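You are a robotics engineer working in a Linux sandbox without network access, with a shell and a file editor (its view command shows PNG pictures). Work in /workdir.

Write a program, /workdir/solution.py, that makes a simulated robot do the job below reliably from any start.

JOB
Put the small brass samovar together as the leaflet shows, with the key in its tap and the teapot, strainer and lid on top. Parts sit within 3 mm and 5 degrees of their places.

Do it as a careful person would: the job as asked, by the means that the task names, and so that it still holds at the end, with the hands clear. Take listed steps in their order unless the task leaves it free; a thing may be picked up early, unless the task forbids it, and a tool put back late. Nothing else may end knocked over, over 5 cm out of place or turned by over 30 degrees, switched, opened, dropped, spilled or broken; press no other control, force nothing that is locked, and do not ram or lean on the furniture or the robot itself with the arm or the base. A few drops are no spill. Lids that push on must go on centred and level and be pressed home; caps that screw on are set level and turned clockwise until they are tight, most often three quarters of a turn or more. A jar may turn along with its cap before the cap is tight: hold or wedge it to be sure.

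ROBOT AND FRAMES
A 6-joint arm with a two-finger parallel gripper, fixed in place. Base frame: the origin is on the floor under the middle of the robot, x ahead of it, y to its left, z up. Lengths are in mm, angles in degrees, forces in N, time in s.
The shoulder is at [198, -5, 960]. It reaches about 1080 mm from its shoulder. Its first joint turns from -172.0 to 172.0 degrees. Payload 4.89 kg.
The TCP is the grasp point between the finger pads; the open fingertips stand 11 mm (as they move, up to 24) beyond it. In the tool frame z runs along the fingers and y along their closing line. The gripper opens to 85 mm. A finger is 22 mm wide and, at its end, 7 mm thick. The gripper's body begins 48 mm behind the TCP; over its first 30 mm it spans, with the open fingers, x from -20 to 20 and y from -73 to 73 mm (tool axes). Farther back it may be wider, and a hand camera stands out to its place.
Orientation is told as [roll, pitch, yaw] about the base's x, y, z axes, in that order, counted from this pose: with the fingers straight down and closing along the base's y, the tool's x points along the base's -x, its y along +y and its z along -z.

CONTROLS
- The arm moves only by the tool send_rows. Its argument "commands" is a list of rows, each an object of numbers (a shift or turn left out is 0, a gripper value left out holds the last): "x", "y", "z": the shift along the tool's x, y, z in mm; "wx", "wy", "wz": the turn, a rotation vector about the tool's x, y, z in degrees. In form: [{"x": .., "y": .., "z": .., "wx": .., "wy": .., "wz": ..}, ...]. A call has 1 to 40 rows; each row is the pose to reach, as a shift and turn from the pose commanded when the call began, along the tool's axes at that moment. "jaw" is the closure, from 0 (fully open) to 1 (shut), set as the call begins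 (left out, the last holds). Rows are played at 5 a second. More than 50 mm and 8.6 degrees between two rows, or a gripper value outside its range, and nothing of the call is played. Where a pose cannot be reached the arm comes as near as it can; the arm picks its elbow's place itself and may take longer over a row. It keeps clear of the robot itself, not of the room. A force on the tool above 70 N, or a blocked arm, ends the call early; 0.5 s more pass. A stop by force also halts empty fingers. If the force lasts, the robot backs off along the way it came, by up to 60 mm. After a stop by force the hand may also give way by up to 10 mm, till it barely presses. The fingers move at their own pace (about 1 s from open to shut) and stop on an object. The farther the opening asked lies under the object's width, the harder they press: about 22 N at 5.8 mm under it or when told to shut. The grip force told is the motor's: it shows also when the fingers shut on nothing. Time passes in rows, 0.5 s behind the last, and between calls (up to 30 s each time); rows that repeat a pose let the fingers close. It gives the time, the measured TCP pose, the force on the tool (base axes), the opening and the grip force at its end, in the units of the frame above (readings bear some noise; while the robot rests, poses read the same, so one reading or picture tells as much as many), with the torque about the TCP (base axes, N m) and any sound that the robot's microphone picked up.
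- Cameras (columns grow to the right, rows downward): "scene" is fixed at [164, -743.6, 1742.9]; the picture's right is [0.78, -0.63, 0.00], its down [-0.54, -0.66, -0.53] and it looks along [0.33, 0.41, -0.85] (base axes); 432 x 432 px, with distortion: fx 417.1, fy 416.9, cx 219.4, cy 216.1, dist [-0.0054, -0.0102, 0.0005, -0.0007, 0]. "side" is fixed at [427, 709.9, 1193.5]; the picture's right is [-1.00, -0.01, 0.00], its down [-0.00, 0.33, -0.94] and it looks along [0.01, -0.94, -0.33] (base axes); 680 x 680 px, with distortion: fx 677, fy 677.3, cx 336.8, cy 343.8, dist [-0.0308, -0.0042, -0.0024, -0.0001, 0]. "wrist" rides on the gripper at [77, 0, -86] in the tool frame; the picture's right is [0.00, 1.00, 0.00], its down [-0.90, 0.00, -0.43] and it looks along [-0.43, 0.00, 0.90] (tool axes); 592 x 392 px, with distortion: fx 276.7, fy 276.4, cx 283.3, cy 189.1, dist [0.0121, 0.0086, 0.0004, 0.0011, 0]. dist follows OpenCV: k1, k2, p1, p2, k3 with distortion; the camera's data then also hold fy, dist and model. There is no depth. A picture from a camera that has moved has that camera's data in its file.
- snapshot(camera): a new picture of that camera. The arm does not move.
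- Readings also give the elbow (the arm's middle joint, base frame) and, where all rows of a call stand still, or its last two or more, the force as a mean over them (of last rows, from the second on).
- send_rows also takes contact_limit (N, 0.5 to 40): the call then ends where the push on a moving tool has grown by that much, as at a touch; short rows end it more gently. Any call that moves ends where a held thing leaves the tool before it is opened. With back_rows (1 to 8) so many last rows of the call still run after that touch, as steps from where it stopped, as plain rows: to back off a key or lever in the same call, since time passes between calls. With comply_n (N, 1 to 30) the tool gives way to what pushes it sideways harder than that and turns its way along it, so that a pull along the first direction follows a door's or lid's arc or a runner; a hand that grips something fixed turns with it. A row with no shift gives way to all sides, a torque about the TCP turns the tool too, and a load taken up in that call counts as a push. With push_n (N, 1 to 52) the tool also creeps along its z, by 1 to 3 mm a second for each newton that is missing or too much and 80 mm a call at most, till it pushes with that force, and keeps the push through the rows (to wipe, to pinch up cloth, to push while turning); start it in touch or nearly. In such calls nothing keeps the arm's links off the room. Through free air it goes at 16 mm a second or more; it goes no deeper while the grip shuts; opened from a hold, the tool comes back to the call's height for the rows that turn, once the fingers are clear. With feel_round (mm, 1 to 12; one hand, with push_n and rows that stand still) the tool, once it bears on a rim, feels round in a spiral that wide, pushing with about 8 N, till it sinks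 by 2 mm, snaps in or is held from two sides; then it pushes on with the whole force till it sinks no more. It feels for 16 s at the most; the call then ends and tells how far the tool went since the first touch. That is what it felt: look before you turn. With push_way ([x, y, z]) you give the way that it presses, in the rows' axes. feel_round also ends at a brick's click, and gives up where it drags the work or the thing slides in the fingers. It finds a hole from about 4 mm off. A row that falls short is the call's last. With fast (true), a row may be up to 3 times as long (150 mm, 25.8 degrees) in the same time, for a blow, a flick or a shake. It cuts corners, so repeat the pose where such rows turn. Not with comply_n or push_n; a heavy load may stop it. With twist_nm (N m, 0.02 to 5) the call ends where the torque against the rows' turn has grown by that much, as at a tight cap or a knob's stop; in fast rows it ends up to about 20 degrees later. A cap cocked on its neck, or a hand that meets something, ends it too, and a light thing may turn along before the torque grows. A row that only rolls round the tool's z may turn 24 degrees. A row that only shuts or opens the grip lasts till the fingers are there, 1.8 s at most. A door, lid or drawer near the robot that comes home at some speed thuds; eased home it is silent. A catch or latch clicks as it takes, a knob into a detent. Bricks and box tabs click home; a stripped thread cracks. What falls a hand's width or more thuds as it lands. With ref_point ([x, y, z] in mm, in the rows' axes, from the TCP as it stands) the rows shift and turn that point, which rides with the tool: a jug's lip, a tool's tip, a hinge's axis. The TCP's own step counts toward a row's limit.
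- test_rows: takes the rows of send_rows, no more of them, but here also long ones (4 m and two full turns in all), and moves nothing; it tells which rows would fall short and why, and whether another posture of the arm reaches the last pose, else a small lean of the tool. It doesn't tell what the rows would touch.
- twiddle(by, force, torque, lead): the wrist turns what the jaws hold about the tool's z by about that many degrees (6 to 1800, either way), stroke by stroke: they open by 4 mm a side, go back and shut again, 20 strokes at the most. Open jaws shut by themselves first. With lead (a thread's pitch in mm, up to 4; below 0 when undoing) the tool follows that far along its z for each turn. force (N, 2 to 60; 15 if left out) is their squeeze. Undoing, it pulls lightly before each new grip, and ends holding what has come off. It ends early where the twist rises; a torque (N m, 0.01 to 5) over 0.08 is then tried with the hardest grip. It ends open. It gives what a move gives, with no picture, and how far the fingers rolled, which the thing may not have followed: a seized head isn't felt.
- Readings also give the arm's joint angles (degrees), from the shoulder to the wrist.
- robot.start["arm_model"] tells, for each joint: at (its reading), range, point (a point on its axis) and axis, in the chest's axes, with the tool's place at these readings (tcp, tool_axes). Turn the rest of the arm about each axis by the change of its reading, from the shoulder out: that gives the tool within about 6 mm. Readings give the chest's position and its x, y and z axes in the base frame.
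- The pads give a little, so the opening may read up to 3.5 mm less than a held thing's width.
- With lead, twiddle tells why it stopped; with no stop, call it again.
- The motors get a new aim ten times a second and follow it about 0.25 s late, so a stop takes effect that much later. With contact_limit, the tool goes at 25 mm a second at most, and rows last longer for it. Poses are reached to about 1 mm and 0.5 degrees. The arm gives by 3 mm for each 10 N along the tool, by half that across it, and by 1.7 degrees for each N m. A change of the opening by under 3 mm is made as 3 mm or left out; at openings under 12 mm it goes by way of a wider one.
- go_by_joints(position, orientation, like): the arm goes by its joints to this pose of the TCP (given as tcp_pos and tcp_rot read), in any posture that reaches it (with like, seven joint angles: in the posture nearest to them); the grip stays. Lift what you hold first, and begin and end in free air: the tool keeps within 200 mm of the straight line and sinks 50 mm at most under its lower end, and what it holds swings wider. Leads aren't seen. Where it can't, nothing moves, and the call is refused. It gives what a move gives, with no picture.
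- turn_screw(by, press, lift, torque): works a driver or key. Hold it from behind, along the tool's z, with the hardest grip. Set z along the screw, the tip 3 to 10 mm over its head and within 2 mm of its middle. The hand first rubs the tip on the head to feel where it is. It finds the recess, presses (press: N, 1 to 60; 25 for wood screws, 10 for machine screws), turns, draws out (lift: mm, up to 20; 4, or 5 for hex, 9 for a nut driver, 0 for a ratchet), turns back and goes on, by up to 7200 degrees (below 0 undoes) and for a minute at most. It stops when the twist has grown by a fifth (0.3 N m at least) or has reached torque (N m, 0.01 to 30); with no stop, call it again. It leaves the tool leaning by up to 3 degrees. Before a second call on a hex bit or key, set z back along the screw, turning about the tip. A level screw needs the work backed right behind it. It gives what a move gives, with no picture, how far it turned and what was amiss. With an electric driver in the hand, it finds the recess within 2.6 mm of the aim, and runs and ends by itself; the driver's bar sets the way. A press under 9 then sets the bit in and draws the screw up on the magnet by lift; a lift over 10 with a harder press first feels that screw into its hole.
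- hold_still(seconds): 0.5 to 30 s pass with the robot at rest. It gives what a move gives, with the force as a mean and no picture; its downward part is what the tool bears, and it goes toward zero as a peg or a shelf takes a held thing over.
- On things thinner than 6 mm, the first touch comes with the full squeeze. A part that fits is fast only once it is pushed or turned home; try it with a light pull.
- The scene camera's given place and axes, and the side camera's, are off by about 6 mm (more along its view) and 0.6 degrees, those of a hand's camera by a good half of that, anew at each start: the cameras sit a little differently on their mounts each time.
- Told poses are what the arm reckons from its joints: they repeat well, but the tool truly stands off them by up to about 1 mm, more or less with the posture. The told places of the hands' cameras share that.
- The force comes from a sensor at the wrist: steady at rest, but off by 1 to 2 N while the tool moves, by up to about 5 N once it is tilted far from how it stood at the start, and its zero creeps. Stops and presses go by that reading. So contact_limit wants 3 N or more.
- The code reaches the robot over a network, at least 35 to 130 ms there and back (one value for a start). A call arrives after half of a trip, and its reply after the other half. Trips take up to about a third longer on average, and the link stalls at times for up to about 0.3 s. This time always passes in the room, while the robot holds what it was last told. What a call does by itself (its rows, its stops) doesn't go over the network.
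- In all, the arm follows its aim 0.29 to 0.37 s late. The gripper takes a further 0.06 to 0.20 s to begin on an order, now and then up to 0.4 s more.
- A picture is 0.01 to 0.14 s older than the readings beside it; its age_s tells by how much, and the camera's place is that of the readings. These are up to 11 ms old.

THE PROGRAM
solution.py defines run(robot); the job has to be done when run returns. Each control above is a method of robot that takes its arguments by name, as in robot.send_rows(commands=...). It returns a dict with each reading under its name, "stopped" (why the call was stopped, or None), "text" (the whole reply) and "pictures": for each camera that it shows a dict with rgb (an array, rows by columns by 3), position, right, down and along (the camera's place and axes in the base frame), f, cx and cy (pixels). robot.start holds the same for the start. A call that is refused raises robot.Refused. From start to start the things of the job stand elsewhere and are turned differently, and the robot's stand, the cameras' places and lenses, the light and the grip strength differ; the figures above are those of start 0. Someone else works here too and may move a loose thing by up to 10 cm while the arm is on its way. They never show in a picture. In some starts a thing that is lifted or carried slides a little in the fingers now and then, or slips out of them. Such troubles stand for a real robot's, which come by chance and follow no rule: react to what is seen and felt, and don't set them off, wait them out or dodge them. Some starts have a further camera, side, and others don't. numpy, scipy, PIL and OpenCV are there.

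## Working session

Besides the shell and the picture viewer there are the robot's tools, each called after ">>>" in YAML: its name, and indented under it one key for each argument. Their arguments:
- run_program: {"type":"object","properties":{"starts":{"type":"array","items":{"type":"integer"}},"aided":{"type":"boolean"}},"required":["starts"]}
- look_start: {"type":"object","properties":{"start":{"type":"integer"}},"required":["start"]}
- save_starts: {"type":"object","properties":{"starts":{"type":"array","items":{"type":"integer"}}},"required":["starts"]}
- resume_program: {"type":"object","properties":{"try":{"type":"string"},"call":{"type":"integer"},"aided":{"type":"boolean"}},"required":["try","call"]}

Start 0 reads:
time: 0.0
tcp_pos: [178.7, -469.2, 1023.7]
tcp_rot: [0.0, 0.0, 0.0]
wrist_force: [0.0, 0.0, 0.0]
ft_torque: [0.0, 0.0, 0.0]
grip_width: 85.1
grasp_force: 0.0
joint angles: [-91.9, -1.1, 0.0, 108.8, 107.7, 90.0, -91.9]
elbow: [66.9, 7.8, 1385.0]
chest position: [-0.1, -0.2, 960.0]
chest axes: [[1.0, 0.0, 0.0], [0.0, 1.0, 0.0], [0.0, 0.0, 1.0]]
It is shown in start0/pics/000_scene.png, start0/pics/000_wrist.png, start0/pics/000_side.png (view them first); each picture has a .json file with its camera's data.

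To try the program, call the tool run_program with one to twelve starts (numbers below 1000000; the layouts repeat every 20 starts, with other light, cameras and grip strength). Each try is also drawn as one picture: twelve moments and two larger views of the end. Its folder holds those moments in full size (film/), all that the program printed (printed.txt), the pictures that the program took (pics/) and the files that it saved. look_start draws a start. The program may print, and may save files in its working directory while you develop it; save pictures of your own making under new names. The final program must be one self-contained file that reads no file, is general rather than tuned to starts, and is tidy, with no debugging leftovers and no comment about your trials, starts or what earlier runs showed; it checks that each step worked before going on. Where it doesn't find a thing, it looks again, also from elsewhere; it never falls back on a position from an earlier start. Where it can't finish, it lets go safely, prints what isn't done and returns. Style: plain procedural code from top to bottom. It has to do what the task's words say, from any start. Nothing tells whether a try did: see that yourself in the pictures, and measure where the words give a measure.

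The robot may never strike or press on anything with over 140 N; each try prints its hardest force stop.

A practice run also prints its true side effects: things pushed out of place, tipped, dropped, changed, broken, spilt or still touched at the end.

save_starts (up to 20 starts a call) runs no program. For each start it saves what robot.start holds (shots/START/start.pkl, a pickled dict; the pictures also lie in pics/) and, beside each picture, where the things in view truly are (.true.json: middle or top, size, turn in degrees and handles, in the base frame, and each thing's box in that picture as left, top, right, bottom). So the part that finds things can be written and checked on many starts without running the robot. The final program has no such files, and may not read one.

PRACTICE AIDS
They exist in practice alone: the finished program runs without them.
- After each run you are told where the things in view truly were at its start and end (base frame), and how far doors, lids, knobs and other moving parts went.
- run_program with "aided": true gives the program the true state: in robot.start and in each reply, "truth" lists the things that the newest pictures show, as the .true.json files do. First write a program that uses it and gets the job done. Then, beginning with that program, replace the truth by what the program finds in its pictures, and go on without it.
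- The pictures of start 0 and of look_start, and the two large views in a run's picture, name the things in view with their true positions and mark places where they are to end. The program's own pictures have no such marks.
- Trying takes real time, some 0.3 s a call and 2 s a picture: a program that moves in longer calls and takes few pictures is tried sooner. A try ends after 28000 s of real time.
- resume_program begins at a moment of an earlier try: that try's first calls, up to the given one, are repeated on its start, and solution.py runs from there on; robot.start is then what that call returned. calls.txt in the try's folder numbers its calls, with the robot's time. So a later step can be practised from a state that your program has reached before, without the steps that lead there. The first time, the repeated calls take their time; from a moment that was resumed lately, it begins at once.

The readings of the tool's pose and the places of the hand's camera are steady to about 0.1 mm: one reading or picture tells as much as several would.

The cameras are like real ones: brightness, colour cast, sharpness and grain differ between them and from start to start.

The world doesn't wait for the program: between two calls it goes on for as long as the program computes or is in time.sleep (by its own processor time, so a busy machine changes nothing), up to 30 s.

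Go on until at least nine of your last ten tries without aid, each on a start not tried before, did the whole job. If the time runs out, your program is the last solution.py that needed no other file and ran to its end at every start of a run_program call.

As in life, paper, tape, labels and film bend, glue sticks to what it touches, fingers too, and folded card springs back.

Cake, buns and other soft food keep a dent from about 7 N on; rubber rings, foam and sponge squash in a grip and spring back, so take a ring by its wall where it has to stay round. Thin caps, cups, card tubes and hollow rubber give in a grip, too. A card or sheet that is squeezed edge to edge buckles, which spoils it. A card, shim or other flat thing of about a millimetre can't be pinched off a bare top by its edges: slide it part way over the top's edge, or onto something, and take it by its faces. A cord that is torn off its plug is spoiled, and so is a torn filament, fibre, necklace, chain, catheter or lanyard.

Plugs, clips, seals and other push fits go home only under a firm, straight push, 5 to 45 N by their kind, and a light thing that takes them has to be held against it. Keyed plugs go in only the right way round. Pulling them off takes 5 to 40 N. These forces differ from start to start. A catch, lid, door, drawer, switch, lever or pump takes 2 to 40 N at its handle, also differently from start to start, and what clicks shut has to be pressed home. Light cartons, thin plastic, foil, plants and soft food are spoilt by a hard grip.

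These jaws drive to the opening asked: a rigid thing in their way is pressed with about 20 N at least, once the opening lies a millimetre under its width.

```bash
cd /workdir; ls -laR . | head -50; cat start0/pics/*.json; nproc; free -g; python3 -V; pip list 2>/dev/null
```

```text
.:
total 16
drwxr-xr-x  4 agent agent 4096 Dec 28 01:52 .
drwxr-xr-x 22 root  root  4096 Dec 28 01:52 ..
drwxr-xr-x  2 agent agent 4096 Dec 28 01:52 pics
drwxr-xr-x  3 agent agent 4096 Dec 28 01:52 start0

./pics:
total 8
drwxr-xr-x 2 agent agent 4096 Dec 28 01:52 .
drwxr-xr-x 4 agent agent 4096 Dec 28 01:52 ..

./start0:
total 12
drwxr-xr-x 3 agent agent 4096 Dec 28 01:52 .
drwxr-xr-x 4 agent agent 4096 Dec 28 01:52 ..
drwxr-xr-x 2 agent agent 4096 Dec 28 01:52 pics

./start0/pics:
total 1316
drwxr-xr-x 2 agent agent   4096 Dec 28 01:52 .
drwxr-xr-x 3 agent agent   4096 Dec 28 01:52 ..
-rw-r--r-- 1 agent agent    276 Jan  1  1970 000_scene.json
-rw-r--r-- 1 agent agent 355207 Jan  1  1970 000_scene.png
-rw-r--r-- 1 agent agent    276 Jan  1  1970 000_side.json
-rw-r--r-- 1 agent agent 584275 Jan  1  1970 000_side.png
-rw-r--r-- 1 agent agent    272 Jan  1  1970 000_wrist.json
-rw-r--r-- 1 agent agent 383678 Jan  1  1970 000_wrist.png
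{"position": [164.0, -743.6, 1742.9], "right": [0.7768, -0.6297, 0.0], "down": [-0.5356, -0.6607, -0.526], "along": [0.3312, 0.4086, -0.8505], "f": 417.1, "cx": 219.4, "cy": 216.1, "fy": 416.9, "dist": [-0.0054, -0.0102, 0.0005, -0.0007, 0], "model": "radial", "age_s": 0.096}{"position": [427.0, 709.9, 1193.5], "right": [-0.9999, -0.0119, 0.0], "down": [-0.004, 0.332, -0.9433], "along": [0.0112, -0.9432, -0.3321], "f": 677.0, "cx": 336.8, "cy": 343.8, "fy": 677.3, "dist": [-0.0308, -0.0042, -0.0024, -0.0001, 0], "model": "radial", "age_s": 0.065}{"position": [101.7, -470.0, 1109.9], "right": [0.0006, 1.0, -0.0018], "down": [0.9028, 0.0002, 0.4301], "along": [0.4301, -0.0019, -0.9027], "f": 276.7, "cx": 283.3, "cy": 189.1, "fy": 276.4, "dist": [0.0121, 0.0086, 0.0004, 0.0011, 0], "model": "radial", "age_s": 0.032}2
               total        used        free      shared  buff/cache   available
Mem:               3           0           3           0           0           3
Swap:              0           0           0
Python 3.13.15
```

View /workdir/start0/pics/000_scene.png

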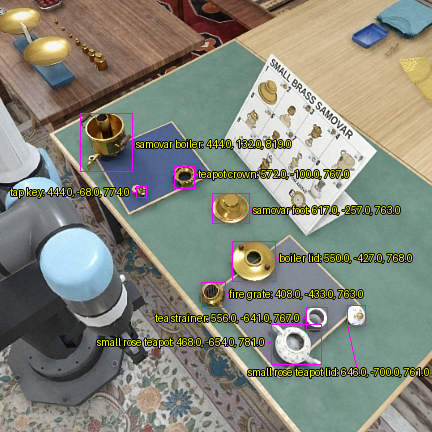

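View /workdir/start0/pics/000_wrist.png

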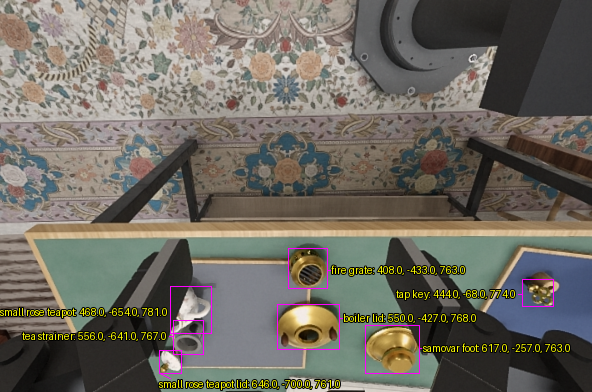

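View /workdir/start0/pics/000_side.png

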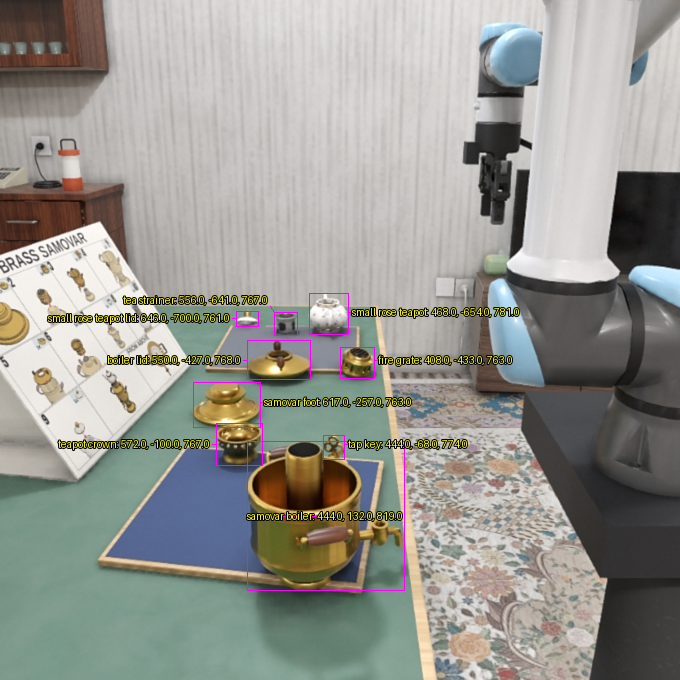

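>>> save_starts:
  starts: [0,1,2,3,4,5,6,7,8,9,10,11,12,13,14,15,16,17,18,19]

```text
shots/0: start.pkl, pics/000_scene.true.json, pics/000_wrist.true.json, pics/000_side.true.json
shots/1: start.pkl, pics/000_scene.true.json, pics/000_wrist.true.json, pics/000_side.true.json
shots/2: start.pkl, pics/000_scene.true.json, pics/000_wrist.true.json, pics/000_side.true.json
shots/3: start.pkl, pics/000_scene.true.json, pics/000_wrist.true.json, pics/000_side.true.json
shots/4: start.pkl, pics/000_scene.true.json, pics/000_wrist.true.json, pics/000_side.true.json
shots/5: start.pkl, pics/000_scene.true.json, pics/000_wrist.true.json, pics/000_side.true.json
shots/6: start.pkl, pics/000_scene.true.json, pics/000_wrist.true.json, pics/000_side.true.json
shots/7: start.pkl, pics/000_scene.true.json, pics/000_wrist.true.json, pics/000_side.true.json
shots/8: start.pkl, pics/000_scene.true.json, pics/000_wrist.true.json, pics/000_side.true.json
shots/9: start.pkl, pics/000_scene.true.json, pics/000_wrist.true.json, pics/000_side.true.json
shots/10: start.pkl, pics/000_scene.true.json, pics/000_wrist.true.json, pics/000_side.true.json
shots/11: start.pkl, pics/000_scene.true.json, pics/000_wrist.true.json, pics/000_side.true.json
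shots/12: start.pkl, pics/000_scene.true.json, pics/000_wrist.true.json, pics/000_side.true.json
shots/13: start.pkl, pics/000_scene.true.json, pics/000_wrist.true.json, pics/000_side.true.json
shots/14: start.pkl, pics/000_scene.true.json, pics/000_wrist.true.json, pics/000_side.true.json
shots/15: start.pkl, pics/000_scene.true.json, pics/000_wrist.true.json, pics/000_side.true.json
shots/16: start.pkl, pics/000_scene.true.json, pics/000_wrist.true.json, pics/000_side.true.json
shots/17: start.pkl, pics/000_scene.true.json, pics/000_wrist.true.json, pics/000_side.true.json
shots/18: start.pkl, pics/000_scene.true.json, pics/000_wrist.true.json, pics/000_side.true.json
shots/19: start.pkl, pics/000_scene.true.json, pics/000_wrist.true.json, pics/000_side.true.json
```

```bash
cd /workdir; ls -R shots | head -40; ls pics | head -20; python3 -c "
import numpy, scipy, cv2, PIL; print(numpy.__version__, scipy.__version__, cv2.__version__, PIL.__version__)"; python3 -m pip list 2>/dev/null; which gcc g++ cc
```

```text
shots:
0
1
10
11
12
13
14
15
16
17
18
19
2
3
4
5
6
7
8
9

shots/0:
pics
start.pkl

shots/0/pics:
000_scene.json
000_scene.png
000_scene.true.json
000_side.json
000_side.png
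000_side.true.json
000_wrist.json
000_wrist.png
000_wrist.true.json

shots/1:
pics
start.pkl
2.3.5 1.16.1 4.12.0 12.3.0which: no gcc in (/usr/local/sbin:/usr/local/bin:/usr/sbin:/usr/bin:/sbin:/bin)
which: no g++ in (/usr/local/sbin:/usr/local/bin:/usr/sbin:/usr/bin:/sbin:/bin)
which: no cc in (/usr/local/sbin:/usr/local/bin:/usr/sbin:/usr/bin:/sbin:/bin)
```

```bash
cd /workdir; cat shots/0/pics/000_scene.true.json; echo; python3 -c "
import pickle
d=pickle.load(open('shots/0/start.pkl','rb'))
for k,v in d.items():
    if k=='pictures':
        for c,p in v.items(): print(c,{a:(b.shape if hasattr(b,'shape') and a=='rgb' else b) for a,b in p.items()})
    else: print(k,v)
"
```

```text
{"time_s": 0.0, "things": [{"name": "samovar foot", "centre": [617.0, -257.0, 763.0], "size": [104.0, 104.0, 46.0], "yaw": 7.0, "tilt": 0, "foot_top_z": [740.0, 786.0], "box": [212, 193, 249, 223]}, {"name": "fire grate", "centre": [408.0, -433.0, 763.0], "size": [56.0, 56.0, 34.0], "yaw": 145.0, "tilt": 14, "foot_top_z": [740.0, 787.0], "box": [201, 282, 225, 307]}, {"name": "samovar boiler", "centre": [444.0, 132.0, 819.0], "size": [172.0, 160.0, 140.0], "yaw": -72.0, "tilt": 0, "foot_top_z": [749.0, 889.0], "box": [80, 113, 132, 171]}, {"name": "tap key", "centre": [444.0, -68.0, 774.0], "size": [30.0, 15.0, 50.0], "yaw": 157.0, "tilt": 0, "foot_top_z": [749.0, 799.0], "box": [136, 186, 146, 197]}, {"name": "boiler lid", "centre": [550.0, -427.0, 768.0], "size": [112.0, 112.0, 38.0], "yaw": -80.0, "tilt": 0, "foot_top_z": [749.0, 787.0], "box": [232, 241, 275, 281]}, {"name": "teapot crown", "centre": [572.0, -100.0, 767.0], "size": [59.0, 59.0, 36.0], "yaw": 168.0, "tilt": 0, "foot_top_z": [749.0, 785.0], "box": [174, 166, 194, 188]}, {"name": "small rose teapot", "centre": [468.0, -654.0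, 781.0], "size": [134.0, 76.0, 64.0], "yaw": 97.0, "tilt": 0, "foot_top_z": [749.0, 813.0], "box": [271, 324, 321, 364]}, {"name": "tea strainer", "centre": [556.0, -641.0, 767.0], "size": [49.0, 49.0, 36.0], "yaw": -91.0, "tilt": 0, "foot_top_z": [749.0, 785.0], "box": [306, 307, 327, 329]}, {"name": "small rose teapot lid", "centre": [646.0, -700.0, 761.0], "size": [50.0, 50.0, 32.0], "yaw": -42.0, "tilt": 25, "foot_top_z": [731.0, 791.0], "box": [347, 305, 365, 325]}]}
stopped None
text time: 0.0
tcp_pos: [178.7, -469.2, 1023.7]
tcp_rot: [0.0, 0.0, 0.0]
wrist_force: [0.0, 0.0, 0.0]
ft_torque: [0.0, 0.0, 0.0]
grip_width: 85.1
grasp_force: 0.0
joint angles: [-91.9, -1.1, 0.0, 108.8, 107.7, 90.0, -91.9]
elbow: [66.9, 7.8, 1385.0]
chest position: [-0.1, -0.2, 960.0]
chest axes: [[1.0, 0.0, 0.0], [0.0, 1.0, 0.0], [0.0, 0.0, 1.0]]
time 0.0
tcp_pos [178.7, -469.2, 1023.7]
tcp_rot [0.0, 0.0, 0.0]
wrist_force [0.0, 0.0, 0.0]
ft_torque [0.0, 0.0, 0.0]
grip_width 85.1
grasp_force 0.0
joint angles [-91.9, -1.1, 0.0, 108.8, 107.7, 90.0, -91.9]
elbow [66.9, 7.8, 1385.0]
chest position [-0.1, -0.2, 960.0]
chest axes [[1.0, 0.0, 0.0], [0.0, 1.0, 0.0], [0.0, 0.0, 1.0]]
scene {'position': array([ 164. , -743.6, 1742.9]), 'right': array([ 0.7768, -0.6297,  0.    ]), 'down': array([-0.5356, -0.6607, -0.526 ]), 'along': array([ 0.3312,  0.4086, -0.8505]), 'f': 417.1, 'cx': 219.4, 'cy': 216.1, 'fy': 416.9, 'dist': array([-0.0054, -0.0102,  0.0005, -0.0007,  0.    ]), 'model': 'radial', 'age_s': 0.096, 'rgb': (432, 432, 3)}
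wrist {'position': array([ 101.7, -470. , 1109.9]), 'right': array([ 6.0e-04,  1.0e+00, -1.8e-03]), 'down': array([9.028e-01, 2.000e-04, 4.301e-01]), 'along': array([ 0.4301, -0.0019, -0.9027]), 'f': 276.7, 'cx': 283.3, 'cy': 189.1, 'fy': 276.4, 'dist': array([0.0121, 0.0086, 0.0004, 0.0011, 0.    ]), 'model': 'radial', 'age_s': 0.032, 'rgb': (392, 592, 3)}
side {'position': array([ 427. ,  709.9, 1193.5]), 'right': array([-0.9999, -0.0119,  0.    ]), 'down': array([-0.004 ,  0.332 , -0.9433]), 'along': array([ 0.0112, -0.9432, -0.3321]), 'f': 677.0, 'cx': 336.8, 'cy': 343.8, 'fy': 677.3, 'dist': array([-0.0308, -0.0042, -0.0024, -0.0001,  0.    ]), 'model': 'radial', 'age_s': 0.065, 'rgb': (680, 680, 3)}
arm_model {'at': [-91.87, -1.14, 0.0, 108.84, 107.72, 90.0, -91.89], 'range': [[-170.0, 170.0], [-95.0, 112.0], [0.0, 0.0], [2.0, 164.0], [-66.0, 273.0], [-170.0, 170.0], [-175.0, 175.0]], 'point': [[60.0, 0.0, 0.0], [197.9, -4.5, 0.0], [197.9, -4.5, 0.0], [67.3, 8.2, 424.9], [55.1, -365.0, 305.7], [182.0, -369.2, 305.7], [178.7, -469.2, 205.7]], 'axis': [[0.0, 0.0, 1.0], [0.9995, -0.0327, 0.0], [0.0, 0.0, 0.0], [0.9995, -0.0327, 0.0], [-0.9995, 0.0327, 0.0], [0.0327, 0.9995, -0.0003], [-0.0001, -0.0003, -1.0]], 'slides': [False, False, False, False, False, False, False], 'tcp': [178.7, -469.2, 63.7], 'tool_axes': [[-1.0, -0.0002, 0.0001], [-0.0002, 1.0, -0.0003], [-0.0001, -0.0003, -1.0]]}
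```

```bash
cd /workdir; mkdir -p v; python3 -c "
from PIL import Image
import numpy as np
for g in range(2):
  M=Image.new('RGB',(432*4,432*3))
  for i in range(12):
    s=g*12+i
    if s>19: break
    M.paste(Image.open(f'shots/{s}/pics/000_scene.png').resize((432,432)),(432*(i%4),432*(i//4)))
  M.save(f'v/scenes{g}.png')
for s in range(20): print([Image.open(f'shots/{s}/pics/000_{c}.png').size for c in ('scene','wrist','side')])
"
```

```text
[(432, 432), (592, 392), (680, 680)]
[(432, 432), (592, 392), (680, 680)]
[(432, 432), (592, 392), (680, 680)]
[(432, 432), (592, 392), (680, 680)]
[(432, 432), (592, 392), (680, 680)]
[(432, 432), (592, 392), (680, 680)]
[(432, 432), (592, 392), (680, 680)]
[(432, 432), (592, 392), (680, 680)]
[(432, 432), (592, 392), (680, 680)]
[(432, 432), (592, 392), (680, 680)]
[(432, 432), (592, 392), (680, 680)]
[(432, 432), (592, 392), (680, 680)]
[(432, 432), (592, 392), (680, 680)]
[(432, 432), (592, 392), (680, 680)]
[(432, 432), (592, 392), (680, 680)]
[(432, 432), (592, 392), (680, 680)]
[(432, 432), (592, 392), (680, 680)]
[(432, 432), (592, 392), (680, 680)]
[(432, 432), (592, 392), (680, 680)]
[(432, 432), (592, 392), (680, 680)]
```

View /workdir/v/scenes0.png

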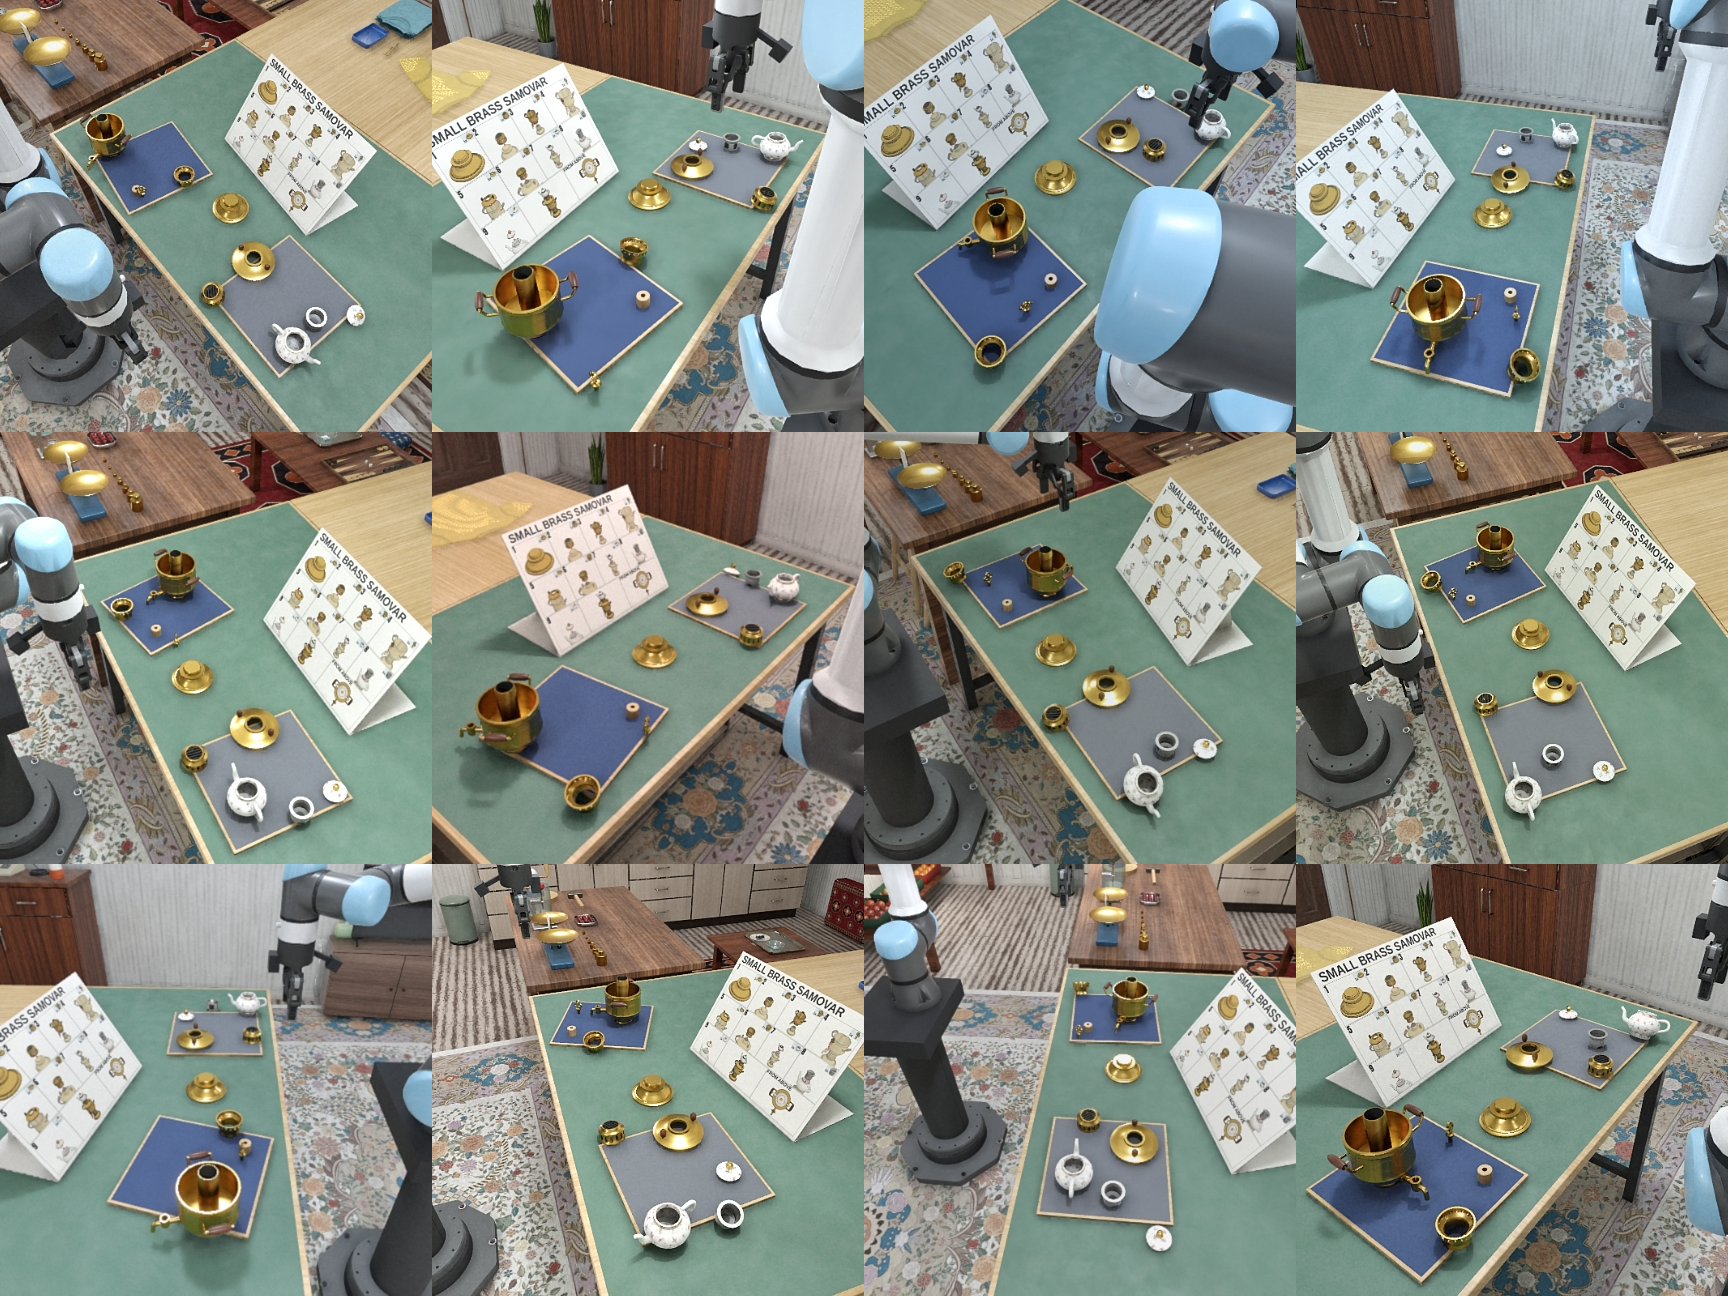

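View /workdir/v/scenes1.png

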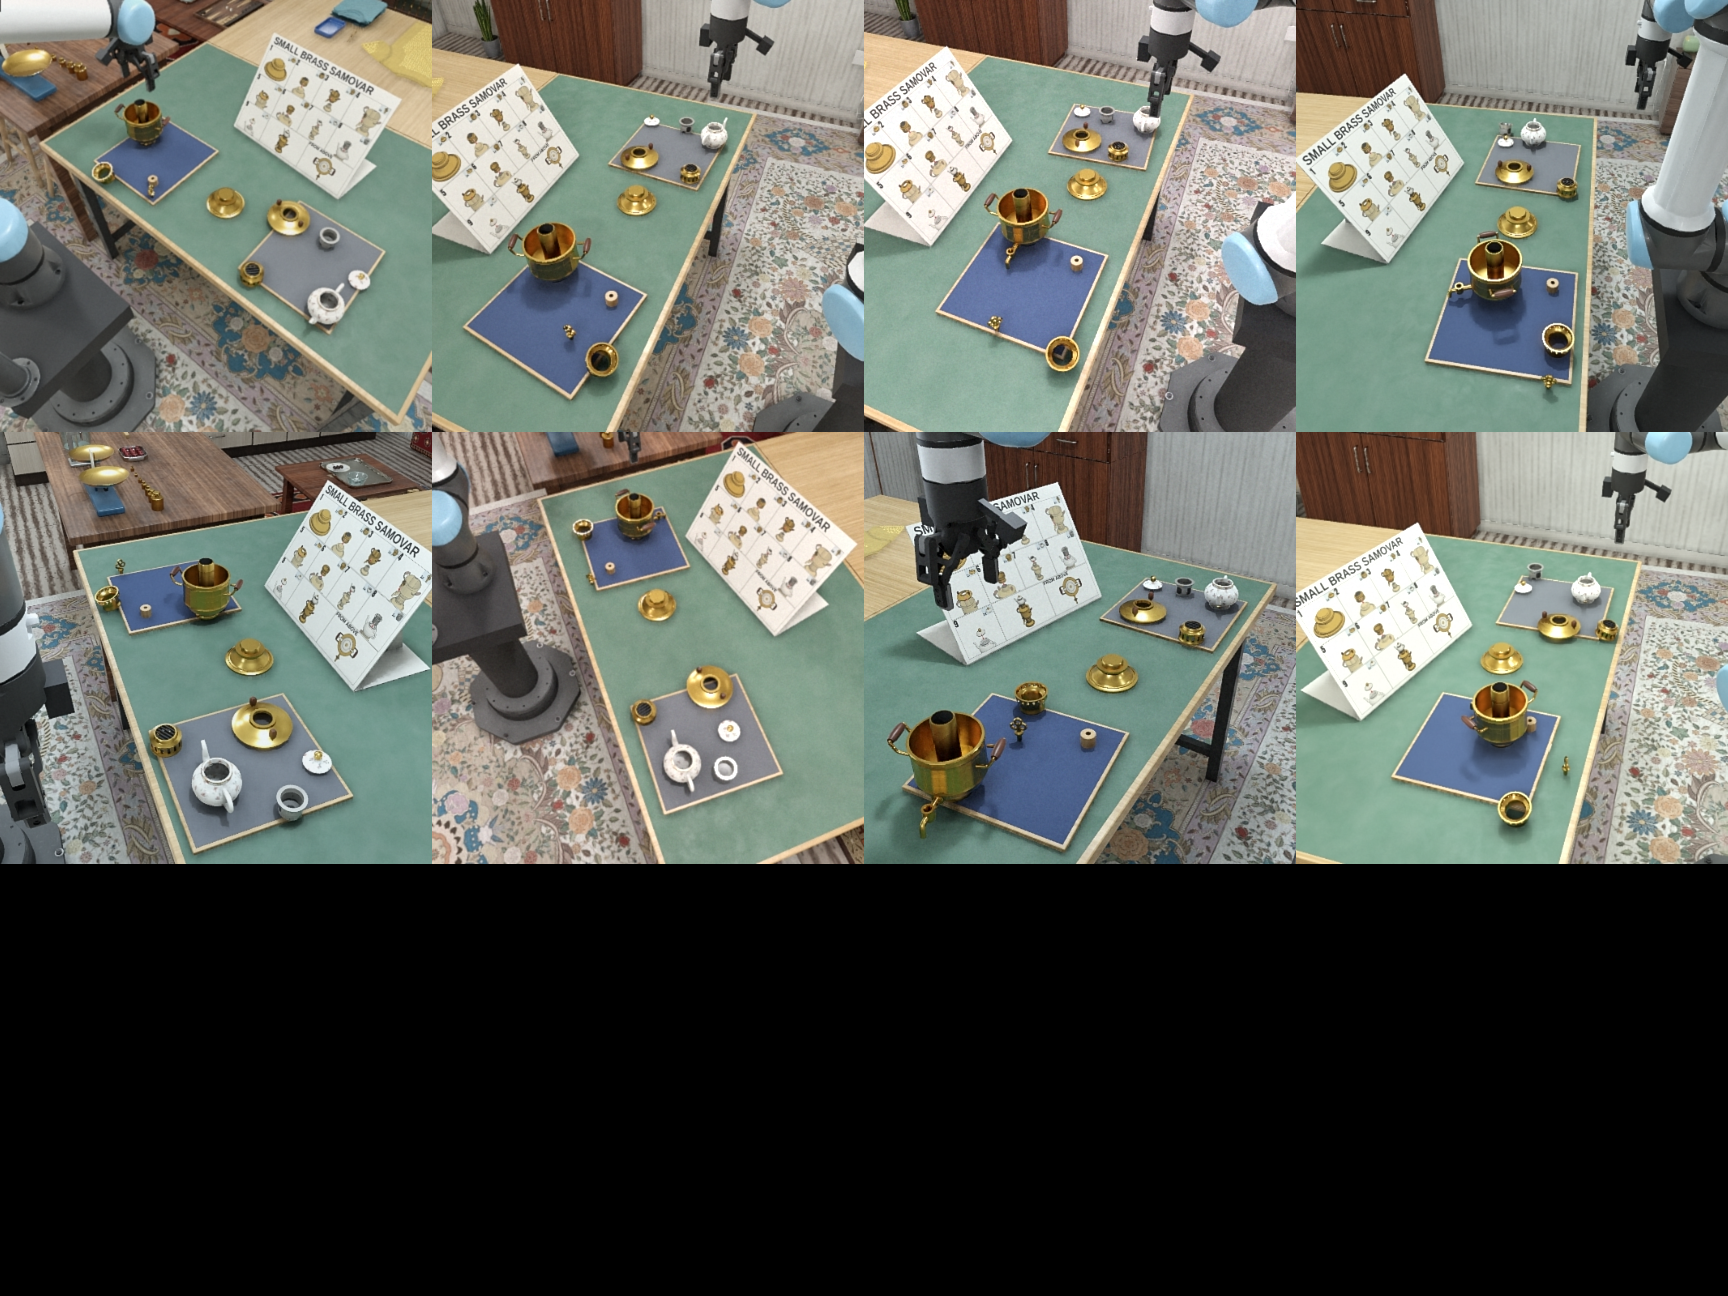

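```bash
cd /workdir; python3 -c "
import json,pickle
for s in range(20):
    d=pickle.load(open(f'shots/{s}/start.pkl','rb'))
    T={}
    for c in ('scene','wrist','side'):
        for t in json.load(open(f'shots/{s}/pics/000_{c}.true.json'))['things']: T.setdefault(t['name'],t)
    print(s,d['tcp_pos'],d['tcp_rot'],d['chest position'],d['chest axes'][0], d['pictures']['scene']['position'],d['pictures']['side']['position'])
    for n,t in T.items(): print('    ',n.replace('small rose ','').ljust(15),[int(a) for a in t['centre']],[int(a) for a in t['size']],int(t['yaw']),t['tilt'],[int(a) for a in t['foot_top_z']], {k:v for k,v in t.items() if k not in ('name','centre','size','yaw','tilt','foot_top_z','box')} or '')
"
```

```text
0 [178.7, -469.2, 1023.7] [0.0, 0.0, 0.0] [-0.1, -0.2, 960.0] [1.0, 0.0, 0.0] [ 164.  -743.6 1742.9] [ 427.   709.9 1193.5]
     samovar foot    [617, -257, 763] [104, 104, 46] 7 0 [740, 786] 
     fire grate      [408, -433, 763] [56, 56, 34] 145 14 [740, 787] 
     samovar boiler  [444, 132, 819] [172, 160, 140] -72 0 [749, 889] 
     tap key         [444, -68, 774] [30, 15, 50] 157 0 [749, 799] 
     boiler lid      [550, -427, 768] [112, 112, 38] -80 0 [749, 787] 
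     teapot crown    [572, -100, 767] [59, 59, 36] 168 0 [749, 785] 
     teapot          [468, -654, 781] [134, 76, 64] 97 0 [749, 813] 
     tea strainer    [556, -641, 767] [49, 49, 36] -91 0 [749, 785] 
     teapot lid      [646, -700, 761] [50, 50, 32] -42 25 [731, 791] 
1 [453.7, -298.6, 1075.8] [0.0, -0.1, 0.0] [0.1, -0.1, 960.0] [1.0, 0.0, 0.0] [ 148.4  458.5 1459.3] [   84.  -1423.9  1314.7]
     samovar foot    [644, -334, 763] [104, 104, 46] -11 0 [740, 786] 
     fire grate      [395, -456, 763] [56, 56, 34] 111 13 [738, 788] 
     samovar boiler  [633, 90, 819] [172, 160, 140] 49 0 [749, 889] 
     tap key         [447, 148, 765] [30, 15, 50] -14 0 [740, 790] 
     boiler lid      [610, -490, 768] [112, 112, 38] -90 0 [749, 787] 
     teapot crown    [560, -134, 763] [59, 59, 36] 22 15 [735, 791] 
     teapot          [446, -658, 781] [134, 76, 64] 16 0 [749, 813] 
     tea strainer    [565, -635, 767] [49, 49, 36] -90 0 [749, 785] 
     teapot lid      [643, -588, 765] [50, 50, 32] 88 0 [749, 781] 
     grey felt board [550, -550, 744] [260, 280, 9] -90 0 [740, 749] 
2 [367.5, -357.7, 1077.3] [0.0, 0.0, 0.1] [-0.1, -0.2, 960.1] [1.0, 0.0004, 0.0] [ 159.2  232.  1670.6] [ 219.1  640.6 1100.6]
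     samovar foot    [651, -240, 763] [104, 104, 46] -168 0 [740, 786] 
     fire grate      [508, -458, 766] [56, 56, 34] 175 0 [749, 783] 
     samovar boiler  [627, -9, 819] [172, 160, 140] 142 0 [749, 889] 
     tap key         [463, 56, 774] [30, 15, 50] -107 0 [749, 799] 
     boiler lid      [610, -440, 768] [112, 112, 38] -90 0 [749, 787] 
     teapot crown    [451, 167, 767] [59, 59, 36] 42 0 [749, 785] 
     teapot          [440, -604, 781] [134, 76, 64] 169 0 [749, 813] 
     tea strainer    [561, -652, 758] [49, 49, 36] -126 0 [740, 776] 
     teapot lid      [650, -618, 765] [50, 50, 32] 105 0 [749, 781] 
     grey felt board [550, -500, 744] [260, 280, 9] -90 0 [740, 749] 
3 [213.9, -601.1, 1084.4] [0.1, 0.0, 0.0] [0.1, -0.0, 960.0] [1.0, 0.0, 0.0] [ 342.3  441.6 1469.3] [   50.3 -1073.7  1225.9]
     samovar foot    [576, -309, 763] [104, 104, 46] -21 0 [740, 786] 
     fire grate      [407, -489, 764] [56, 56, 34] 125 15 [737, 791] 
     samovar boiler  [580, 72, 819] [172, 160, 140] -174 0 [749, 889] 
     tap key         [440, -4, 774] [30, 15, 50] 108 0 [749, 799] 
     boiler lid      [564, -457, 766] [112, 112, 38] -92 9 [739, 794] 
     teapot crown    [405, 100, 765] [59, 59, 36] -130 21 [733, 797] 
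     teapot          [440, -695, 781] [134, 76, 64] 139 0 [749, 813] 
     tea strainer    [565, -685, 767] [49, 49, 36] -90 0 [749, 785] 
     teapot lid      [617, -596, 765] [50, 50, 32] -106 0 [749, 781] 
4 [287.3, -389.1, 1065.9] [0.0, 0.0, 0.1] [0.0, 0.1, 960.0] [1.0, 0.0004, 0.0] [  212.6 -1123.3  1852.2] [ 140.1  492.9 1250.8]
     samovar foot    [566, -251, 763] [104, 104, 46] 22 0 [740, 786] 
     fire grate      [470, -477, 766] [56, 56, 34] -98 0 [749, 783] 
     samovar boiler  [631, 49, 819] [172, 160, 140] -78 0 [749, 889] 
     tap key         [573, -133, 765] [30, 15, 50] 78 0 [740, 790] 
     boiler lid      [628, -461, 768] [112, 112, 38] 117 0 [749, 787] 
     teapot crown    [485, 34, 767] [59, 59, 36] 18 0 [749, 785] 
     teapot          [524, -617, 781] [134, 76, 64] -90 0 [749, 813] 
     tea strainer    [611, -690, 767] [49, 49, 36] -132 0 [749, 785] 
     teapot lid      [704, -678, 765] [50, 50, 32] -147 0 [749, 781] 
5 [222.7, -581.4, 1084.8] [0.0, 0.0, 0.0] [-0.1, 0.2, 959.9] [1.0, 0.0, 0.0] [  91.3  565.5 1481. ] [ -371.1 -1169.6  1207.1]
     samovar foot    [688, -191, 763] [104, 104, 46] -13 0 [740, 786] 
     fire grate      [542, -385, 766] [56, 56, 34] -46 0 [749, 783] 
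     samovar boiler  [731, 214, 819] [172, 160, 140] 127 0 [749, 889] 
     tap key         [531, 24, 774] [30, 15, 50] 114 0 [749, 799] 
     boiler lid      [710, -440, 768] [112, 112, 38] -90 0 [749, 787] 
     teapot crown    [514, 208, 763] [59, 59, 36] -55 15 [736, 790] 
     teapot          [577, -609, 781] [134, 76, 64] -102 0 [749, 813] 
     tea strainer    [678, -622, 767] [49, 49, 36] 76 0 [749, 785] 
     teapot lid      [761, -645, 760] [50, 50, 32] 94 21 [736, 785] 
6 [559.1, -51.1, 1083.1] [-0.1, -0.1, 0.2] [0.0, -0.2, 960.0] [1.0, 0.0004, 0.0] [  -21.9 -1077.7  1815.9] [ 313.4  704.7 1071.2]
     samovar foot    [464, -190, 763] [104, 104, 46] -162 0 [740, 786] 
     fire grate      [350, -380, 764] [56, 56, 34] 53 15 [737, 790] 
     samovar boiler  [588, 25, 819] [172, 160, 140] 106 0 [749, 889] 
     tap key         [435, 125, 774] [30, 15, 50] 15 0 [749, 799] 
     boiler lid      [497, -368, 768] [112, 112, 38] -140 0 [749, 787] 
     teapot crown    [373, 208, 764] [59, 59, 36] -11 16 [736, 791] 
     teapot          [405, -634, 777] [134, 76, 64] 75 22 [720, 834] 
     tea strainer    [508, -578, 767] [49, 49, 36] -92 0 [749, 785] 
     teapot lid      [579, -624, 765] [50, 50, 32] -109 0 [749, 782] 
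     blue felt board [519, 90, 755] [260, 280, 31] -89 0 [740, 771] 
     samovar leaflet [842, -221, 873] [420, 193, 265] -100 0 [740, 1005] 
7 [267.0, -472.4, 1012.7] [0.0, 0.0, 0.0] [-0.2, 0.0, 960.1] [1.0, 0.0004, 0.0] [  245.9 -1084.2  1949.8] [  276.8 -1160.2  1282.9]
     samovar foot    [622, -228, 763] [104, 104, 46] -59 0 [740, 786] 
     fire grate      [433, -406, 763] [56, 56, 34] 165 14 [738, 788] 
     samovar boiler  [595, 54, 819] [172, 160, 140] -79 0 [749, 889] 
     tap key         [457, -38, 774] [30, 15, 50] -168 0 [749, 799] 
     boiler lid      [616, -412, 767] [112, 112, 38] 126 10 [735, 799] 
     teapot crown    [416, 34, 764] [59, 59, 36] -152 19 [735, 793] 
     teapot          [434, -664, 781] [134, 76, 64] -92 0 [749, 813] 
     tea strainer    [533, -599, 767] [49, 49, 36] 34 0 [749, 785] 
     teapot lid      [633, -669, 765] [50, 50, 32] 88 0 [749, 781] 
     grey felt board [550, -550, 744] [260, 280, 9] -90 0 [740, 749] 
8 [413.4, -137.2, 995.5] [-0.1, 0.0, 0.0] [-0.1, -0.2, 960.1] [1.0, 0.0004, 0.0] [ 541.   698.6 1423.8] [  93.5 -945.9 1162.6]
     samovar foot    [603, -150, 763] [104, 104, 46] 159 0 [740, 786] 
     fire grate      [478, -397, 766] [56, 56, 34] 171 0 [749, 783] 
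     samovar boiler  [597, 255, 819] [172, 160, 140] 106 0 [749, 889] 
     tap key         [512, 93, 774] [30, 15, 50] -88 0 [749, 799] 
     boiler lid      [649, -379, 768] [112, 112, 38] -89 0 [749, 787] 
     teapot crown    [540, 4, 767] [59, 59, 36] -43 0 [749, 785] 
     teapot          [490, -572, 781] [134, 76, 64] 172 0 [749, 813] 
     tea strainer    [608, -588, 762] [49, 49, 36] -71 18 [736, 789] 
     teapot lid      [691, -519, 765] [50, 50, 32] -89 0 [749, 781] 
     blue felt board [605, 116, 755] [260, 280, 31] -104 0 [740, 771] 
     grey felt board [591, -441, 744] [260, 280, 9] -89 0 [740, 749] 
9 [514.7, 142.3, 1071.5] [0.0, 0.0, 0.0] [-0.1, -0.0, 960.1] [1.0, 0.0, 0.0] [ 464.6 -994.7 1449.8] [  33.1  551.4 1098.3]
     samovar foot    [740, -197, 763] [104, 104, 46] 20 0 [740, 786] 
     fire grate      [604, -317, 763] [56, 56, 34] 103 14 [739, 788] 
     samovar boiler  [743, 176, 819] [172, 160, 140] -114 0 [749, 889] 
     tap key         [641, 246, 774] [30, 15, 50] 130 0 [749, 799] 
     boiler lid      [746, -357, 768] [112, 112, 38] 19 0 [749, 787] 
     teapot crown    [647, 39, 765] [59, 59, 36] -78 20 [734, 796] 
     teapot          [634, -588, 781] [134, 76, 64] 18 0 [749, 813] 
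     tea strainer    [751, -593, 763] [49, 49, 36] -172 21 [737, 789] 
     teapot lid      [802, -495, 765] [50, 50, 32] 23 0 [749, 781] 
     blue felt board [706, 165, 755] [260, 280, 31] -114 0 [740, 771] 
10 [533.2, 173.0, 1066.3] [0.0, 0.0, 0.0] [-0.1, -0.1, 960.0] [1.0, 0.0, 0.0] [  695.6 -1025.7  1516.2] [  268.8 -1472.6  1234.6]
     samovar foot    [733, -220, 763] [104, 104, 46] 55 0 [740, 786] 
     fire grate      [651, -425, 766] [56, 56, 34] 123 0 [749, 783] 
     samovar boiler  [734, -1, 819] [172, 160, 140] -22 0 [749, 889] 
     tap key         [595, -95, 774] [30, 15, 50] -29 0 [749, 799] 
     boiler lid      [762, -477, 768] [112, 112, 38] -90 0 [749, 787] 
     teapot crown    [577, 157, 765] [59, 59, 36] 1 23 [737, 794] 
     teapot          [632, -581, 781] [134, 76, 64] -90 0 [749, 813] 
     tea strainer    [718, -623, 767] [49, 49, 36] -90 0 [749, 785] 
     teapot lid      [812, -696, 756] [50, 50, 32] -13 0 [740, 772] 
     blue felt board [700, 25, 755] [260, 280, 31] -87 0 [740, 771] 
11 [366.7, -368.7, 1003.9] [0.0, 0.0, 0.1] [-0.0, -0.2, 960.3] [1.0, 0.0004, 0.0] [ 182.1  523.2 1385.7] [  175.7 -1698.5  1489.6]
     samovar foot    [630, -77, 763] [104, 104, 46] -179 0 [740, 786] 
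     fire grate      [553, -339, 766] [56, 56, 34] -77 0 [749, 783] 
     samovar boiler  [678, 171, 819] [172, 160, 140] -92 0 [749, 889] 
     tap key         [672, 40, 774] [30, 15, 50] -73 0 [749, 799] 
     boiler lid      [717, -291, 768] [112, 112, 38] 140 0 [749, 787] 
     teapot crown    [521, 194, 767] [59, 59, 36] -111 0 [749, 785] 
     teapot          [545, -552, 778] [134, 76, 64] -171 22 [730, 827] 
     tea strainer    [612, -432, 767] [49, 49, 36] 127 0 [749, 785] 
     teapot lid      [745, -521, 765] [50, 50, 32] -113 0 [749, 781] 
     grey felt board [658, -411, 744] [260, 280, 9] -91 0 [740, 749] 
12 [545.4, 127.9, 1007.2] [0.0, 0.0, 0.0] [-0.1, 0.1, 960.0] [1.0, 0.0004, 0.0] [  21.3 -580.9 1601.5] [-376.4 -965.7 1376.3]
     samovar foot    [548, -165, 763] [104, 104, 46] 58 0 [740, 786] 
     fire grate      [413, -360, 766] [56, 56, 34] -133 0 [749, 783] 
     samovar boiler  [604, 195, 819] [172, 160, 140] 109 0 [749, 889] 
     tap key         [427, 0, 774] [30, 15, 50] -161 0 [749, 799] 
     boiler lid      [613, -330, 768] [112, 112, 38] -105 0 [749, 787] 
     teapot crown    [391, 157, 763] [59, 59, 36] -129 14 [735, 790] 
     teapot          [447, -539, 781] [134, 76, 64] -3 0 [749, 813] 
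     tea strainer    [615, -448, 767] [49, 49, 36] 125 0 [749, 785] 
     teapot lid      [570, -563, 765] [50, 50, 32] -107 0 [749, 781] 
     blue felt board [550, 110, 755] [260, 280, 31] -90 0 [740, 771] 
13 [537.5, -326.7, 1052.6] [0.1, 0.0, -0.1] [0.0, -0.0, 960.0] [1.0, 0.0, 0.0] [ 339.9  538.7 1502.4] [  71.2 1320.7 1541.9]
     samovar foot    [698, -203, 763] [104, 104, 46] 176 0 [740, 786] 
     fire grate      [598, -347, 766] [56, 56, 34] 74 0 [749, 783] 
     samovar boiler  [773, 59, 819] [172, 160, 140] 18 0 [749, 889] 
     tap key         [650, 214, 774] [30, 15, 50] -5 0 [749, 799] 
     boiler lid      [764, -371, 768] [112, 112, 38] -119 0 [749, 787] 
     teapot crown    [571, 240, 765] [59, 59, 36] 73 21 [736, 794] 
     teapot          [584, -530, 781] [134, 76, 64] 74 0 [749, 813] 
     tea strainer    [686, -568, 767] [49, 49, 36] -30 0 [749, 785] 
     teapot lid      [806, -565, 765] [50, 50, 32] 36 0 [749, 781] 
     grey felt board [697, -441, 744] [260, 280, 9] -92 0 [740, 749] 
14 [420.9, -184.8, 1027.4] [-0.1, 0.0, 0.0] [-0.0, -0.0, 960.0] [1.0, 0.0004, 0.0] [ 293.3  576.4 1500.9] [  70.8 -884.3 1072.4]
     samovar foot    [577, -175, 763] [104, 104, 46] 83 0 [740, 786] 
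     fire grate      [539, -318, 766] [56, 56, 34] -128 0 [749, 783] 
     samovar boiler  [642, 66, 819] [172, 160, 140] -177 0 [749, 889] 
     tap key         [593, 274, 774] [30, 15, 50] 46 0 [749, 799] 
     boiler lid      [655, -338, 768] [112, 112, 38] -85 0 [749, 787] 
     teapot crown    [453, 282, 763] [59, 59, 36] 120 16 [737, 790] 
     teapot          [500, -469, 781] [134, 76, 64] 92 0 [749, 813] 
     tea strainer    [623, -466, 767] [49, 49, 36] 27 0 [749, 785] 
     teapot lid      [706, -474, 765] [50, 50, 32] -85 0 [749, 781] 
     grey felt board [601, -403, 744] [260, 280, 9] -85 0 [740, 749] 
15 [222.7, -446.8, 993.8] [0.0, 0.0, 0.0] [-0.1, 0.0, 960.1] [1.0, 0.0, 0.0] [ 378.7  534.5 1473.9] [  156.7 -1042.9  1149.7]
     samovar foot    [495, -193, 763] [104, 104, 46] -165 0 [740, 786] 
     fire grate      [380, -337, 766] [56, 56, 34] 142 0 [749, 783] 
     samovar boiler  [530, 34, 819] [172, 160, 140] 114 0 [749, 889] 
     tap key         [372, 215, 765] [30, 15, 50] 177 0 [740, 790] 
     boiler lid      [537, -393, 768] [112, 112, 38] 177 0 [749, 787] 
     teapot crown    [363, 136, 767] [59, 59, 36] 150 0 [749, 785] 
     teapot          [505, -563, 781] [134, 76, 64] -87 0 [749, 813] 
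     tea strainer    [604, -606, 763] [49, 49, 36] -11 20 [736, 789] 
     teapot lid      [590, -540, 765] [50, 50, 32] -93 0 [749, 781] 
     grey felt board [496, -455, 744] [260, 280, 9] -93 0 [740, 749] 
16 [309.3, -563.1, 1071.0] [0.0, 0.0, 0.0] [0.0, 0.1, 960.2] [1.0, 0.0004, 0.0] [ 368.5 -907.9 1486. ] [ 207.2  736.  1219.1]
     samovar foot    [734, -137, 763] [104, 104, 46] -160 0 [740, 786] 
     fire grate      [498, -307, 766] [56, 56, 34] 33 0 [749, 783] 
     samovar boiler  [722, 72, 819] [172, 160, 140] 138 0 [749, 889] 
     tap key         [552, 304, 765] [30, 15, 50] -166 0 [740, 790] 
     boiler lid      [676, -330, 768] [112, 112, 38] -90 0 [749, 787] 
     teapot crown    [494, 169, 763] [59, 59, 36] 175 15 [738, 789] 
     teapot          [546, -433, 781] [134, 76, 64] -90 0 [749, 813] 
     tea strainer    [645, -508, 767] [49, 49, 36] -78 0 [749, 785] 
     teapot lid      [730, -441, 765] [50, 50, 32] -167 0 [749, 781] 
17 [557.7, 58.6, 1011.7] [0.0, 0.0, 0.0] [0.2, -0.0, 960.1] [1.0, 0.0, 0.0] [ 297.1 -867.3 1702.7] [  434.8 -1237.8  1202.5]
     samovar foot    [520, -252, 763] [104, 104, 46] -100 0 [740, 786] 
     fire grate      [379, -540, 766] [56, 56, 34] -75 0 [749, 783] 
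     samovar boiler  [579, 21, 819] [172, 160, 140] 99 0 [749, 889] 
     tap key         [372, -117, 765] [30, 15, 50] -42 0 [740, 790] 
     boiler lid      [553, -531, 768] [112, 112, 38] 107 0 [749, 787] 
     teapot crown    [403, 66, 767] [59, 59, 36] -174 0 [749, 785] 
     teapot          [416, -683, 781] [134, 76, 64] -92 0 [749, 813] 
     tea strainer    [499, -728, 767] [49, 49, 36] -92 0 [749, 785] 
     teapot lid      [549, -649, 765] [50, 50, 32] 171 0 [749, 781] 
     blue felt board [524, -24, 755] [260, 280, 31] -93 0 [740, 771] 
     samovar leaflet [827, -230, 873] [420, 193, 265] -78 0 [740, 1005] 
18 [641.1, -23.2, 1050.4] [0.0, 0.1, 0.1] [0.1, 0.1, 960.0] [1.0, 0.0004, 0.0] [ 164.9  453.6 1379.6] [  123.8 -1091.6  1233.2]
     samovar foot    [575, -320, 763] [104, 104, 46] 2 0 [740, 786] 
     fire grate      [490, -532, 766] [56, 56, 34] 91 0 [749, 783] 
     samovar boiler  [629, 90, 819] [172, 160, 140] -161 0 [749, 889] 
     tap key         [616, -71, 774] [30, 15, 50] -157 0 [749, 799] 
     boiler lid      [632, -577, 768] [112, 112, 38] -90 0 [749, 787] 
     teapot crown    [651, -155, 767] [59, 59, 36] 174 0 [749, 785] 
     teapot          [488, -709, 781] [134, 76, 64] -80 0 [749, 813] 
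     tea strainer    [588, -722, 767] [49, 49, 36] -90 0 [749, 785] 
     teapot lid      [671, -716, 765] [50, 50, 32] -90 0 [749, 781] 
     blue felt board [588, -40, 755] [260, 280, 31] -83 0 [740, 771] 
19 [483.8, -328.3, 1028.7] [0.0, 0.0, 0.0] [0.1, -0.0, 959.9] [1.0, 0.0, 0.0] [ 355.6  938.8 1641.5] [-141.6 -599.7 1129.2]
     samovar foot    [722, -123, 763] [104, 104, 46] -57 0 [740, 786] 
     fire grate      [492, -300, 763] [56, 56, 34] -83 13 [739, 787] 
     samovar boiler  [664, 115, 819] [172, 160, 140] 58 0 [749, 889] 
     tap key         [494, 181, 765] [30, 15, 50] -70 0 [740, 790] 
     boiler lid      [618, -289, 768] [112, 112, 38] 166 0 [749, 787] 
     teapot crown    [559, 309, 763] [59, 59, 36] 11 14 [737, 789] 
     teapot          [578, -443, 781] [134, 76, 64] -90 0 [749, 813] 
     tea strainer    [745, -526, 767] [49, 49, 36] -24 0 [749, 785] 
     teapot lid      [760, -445, 765] [50, 50, 32] 36 0 [749, 781] 
     grey felt board [647, -400, 744] [260, 280, 9] -90 0 [740, 749] 
```

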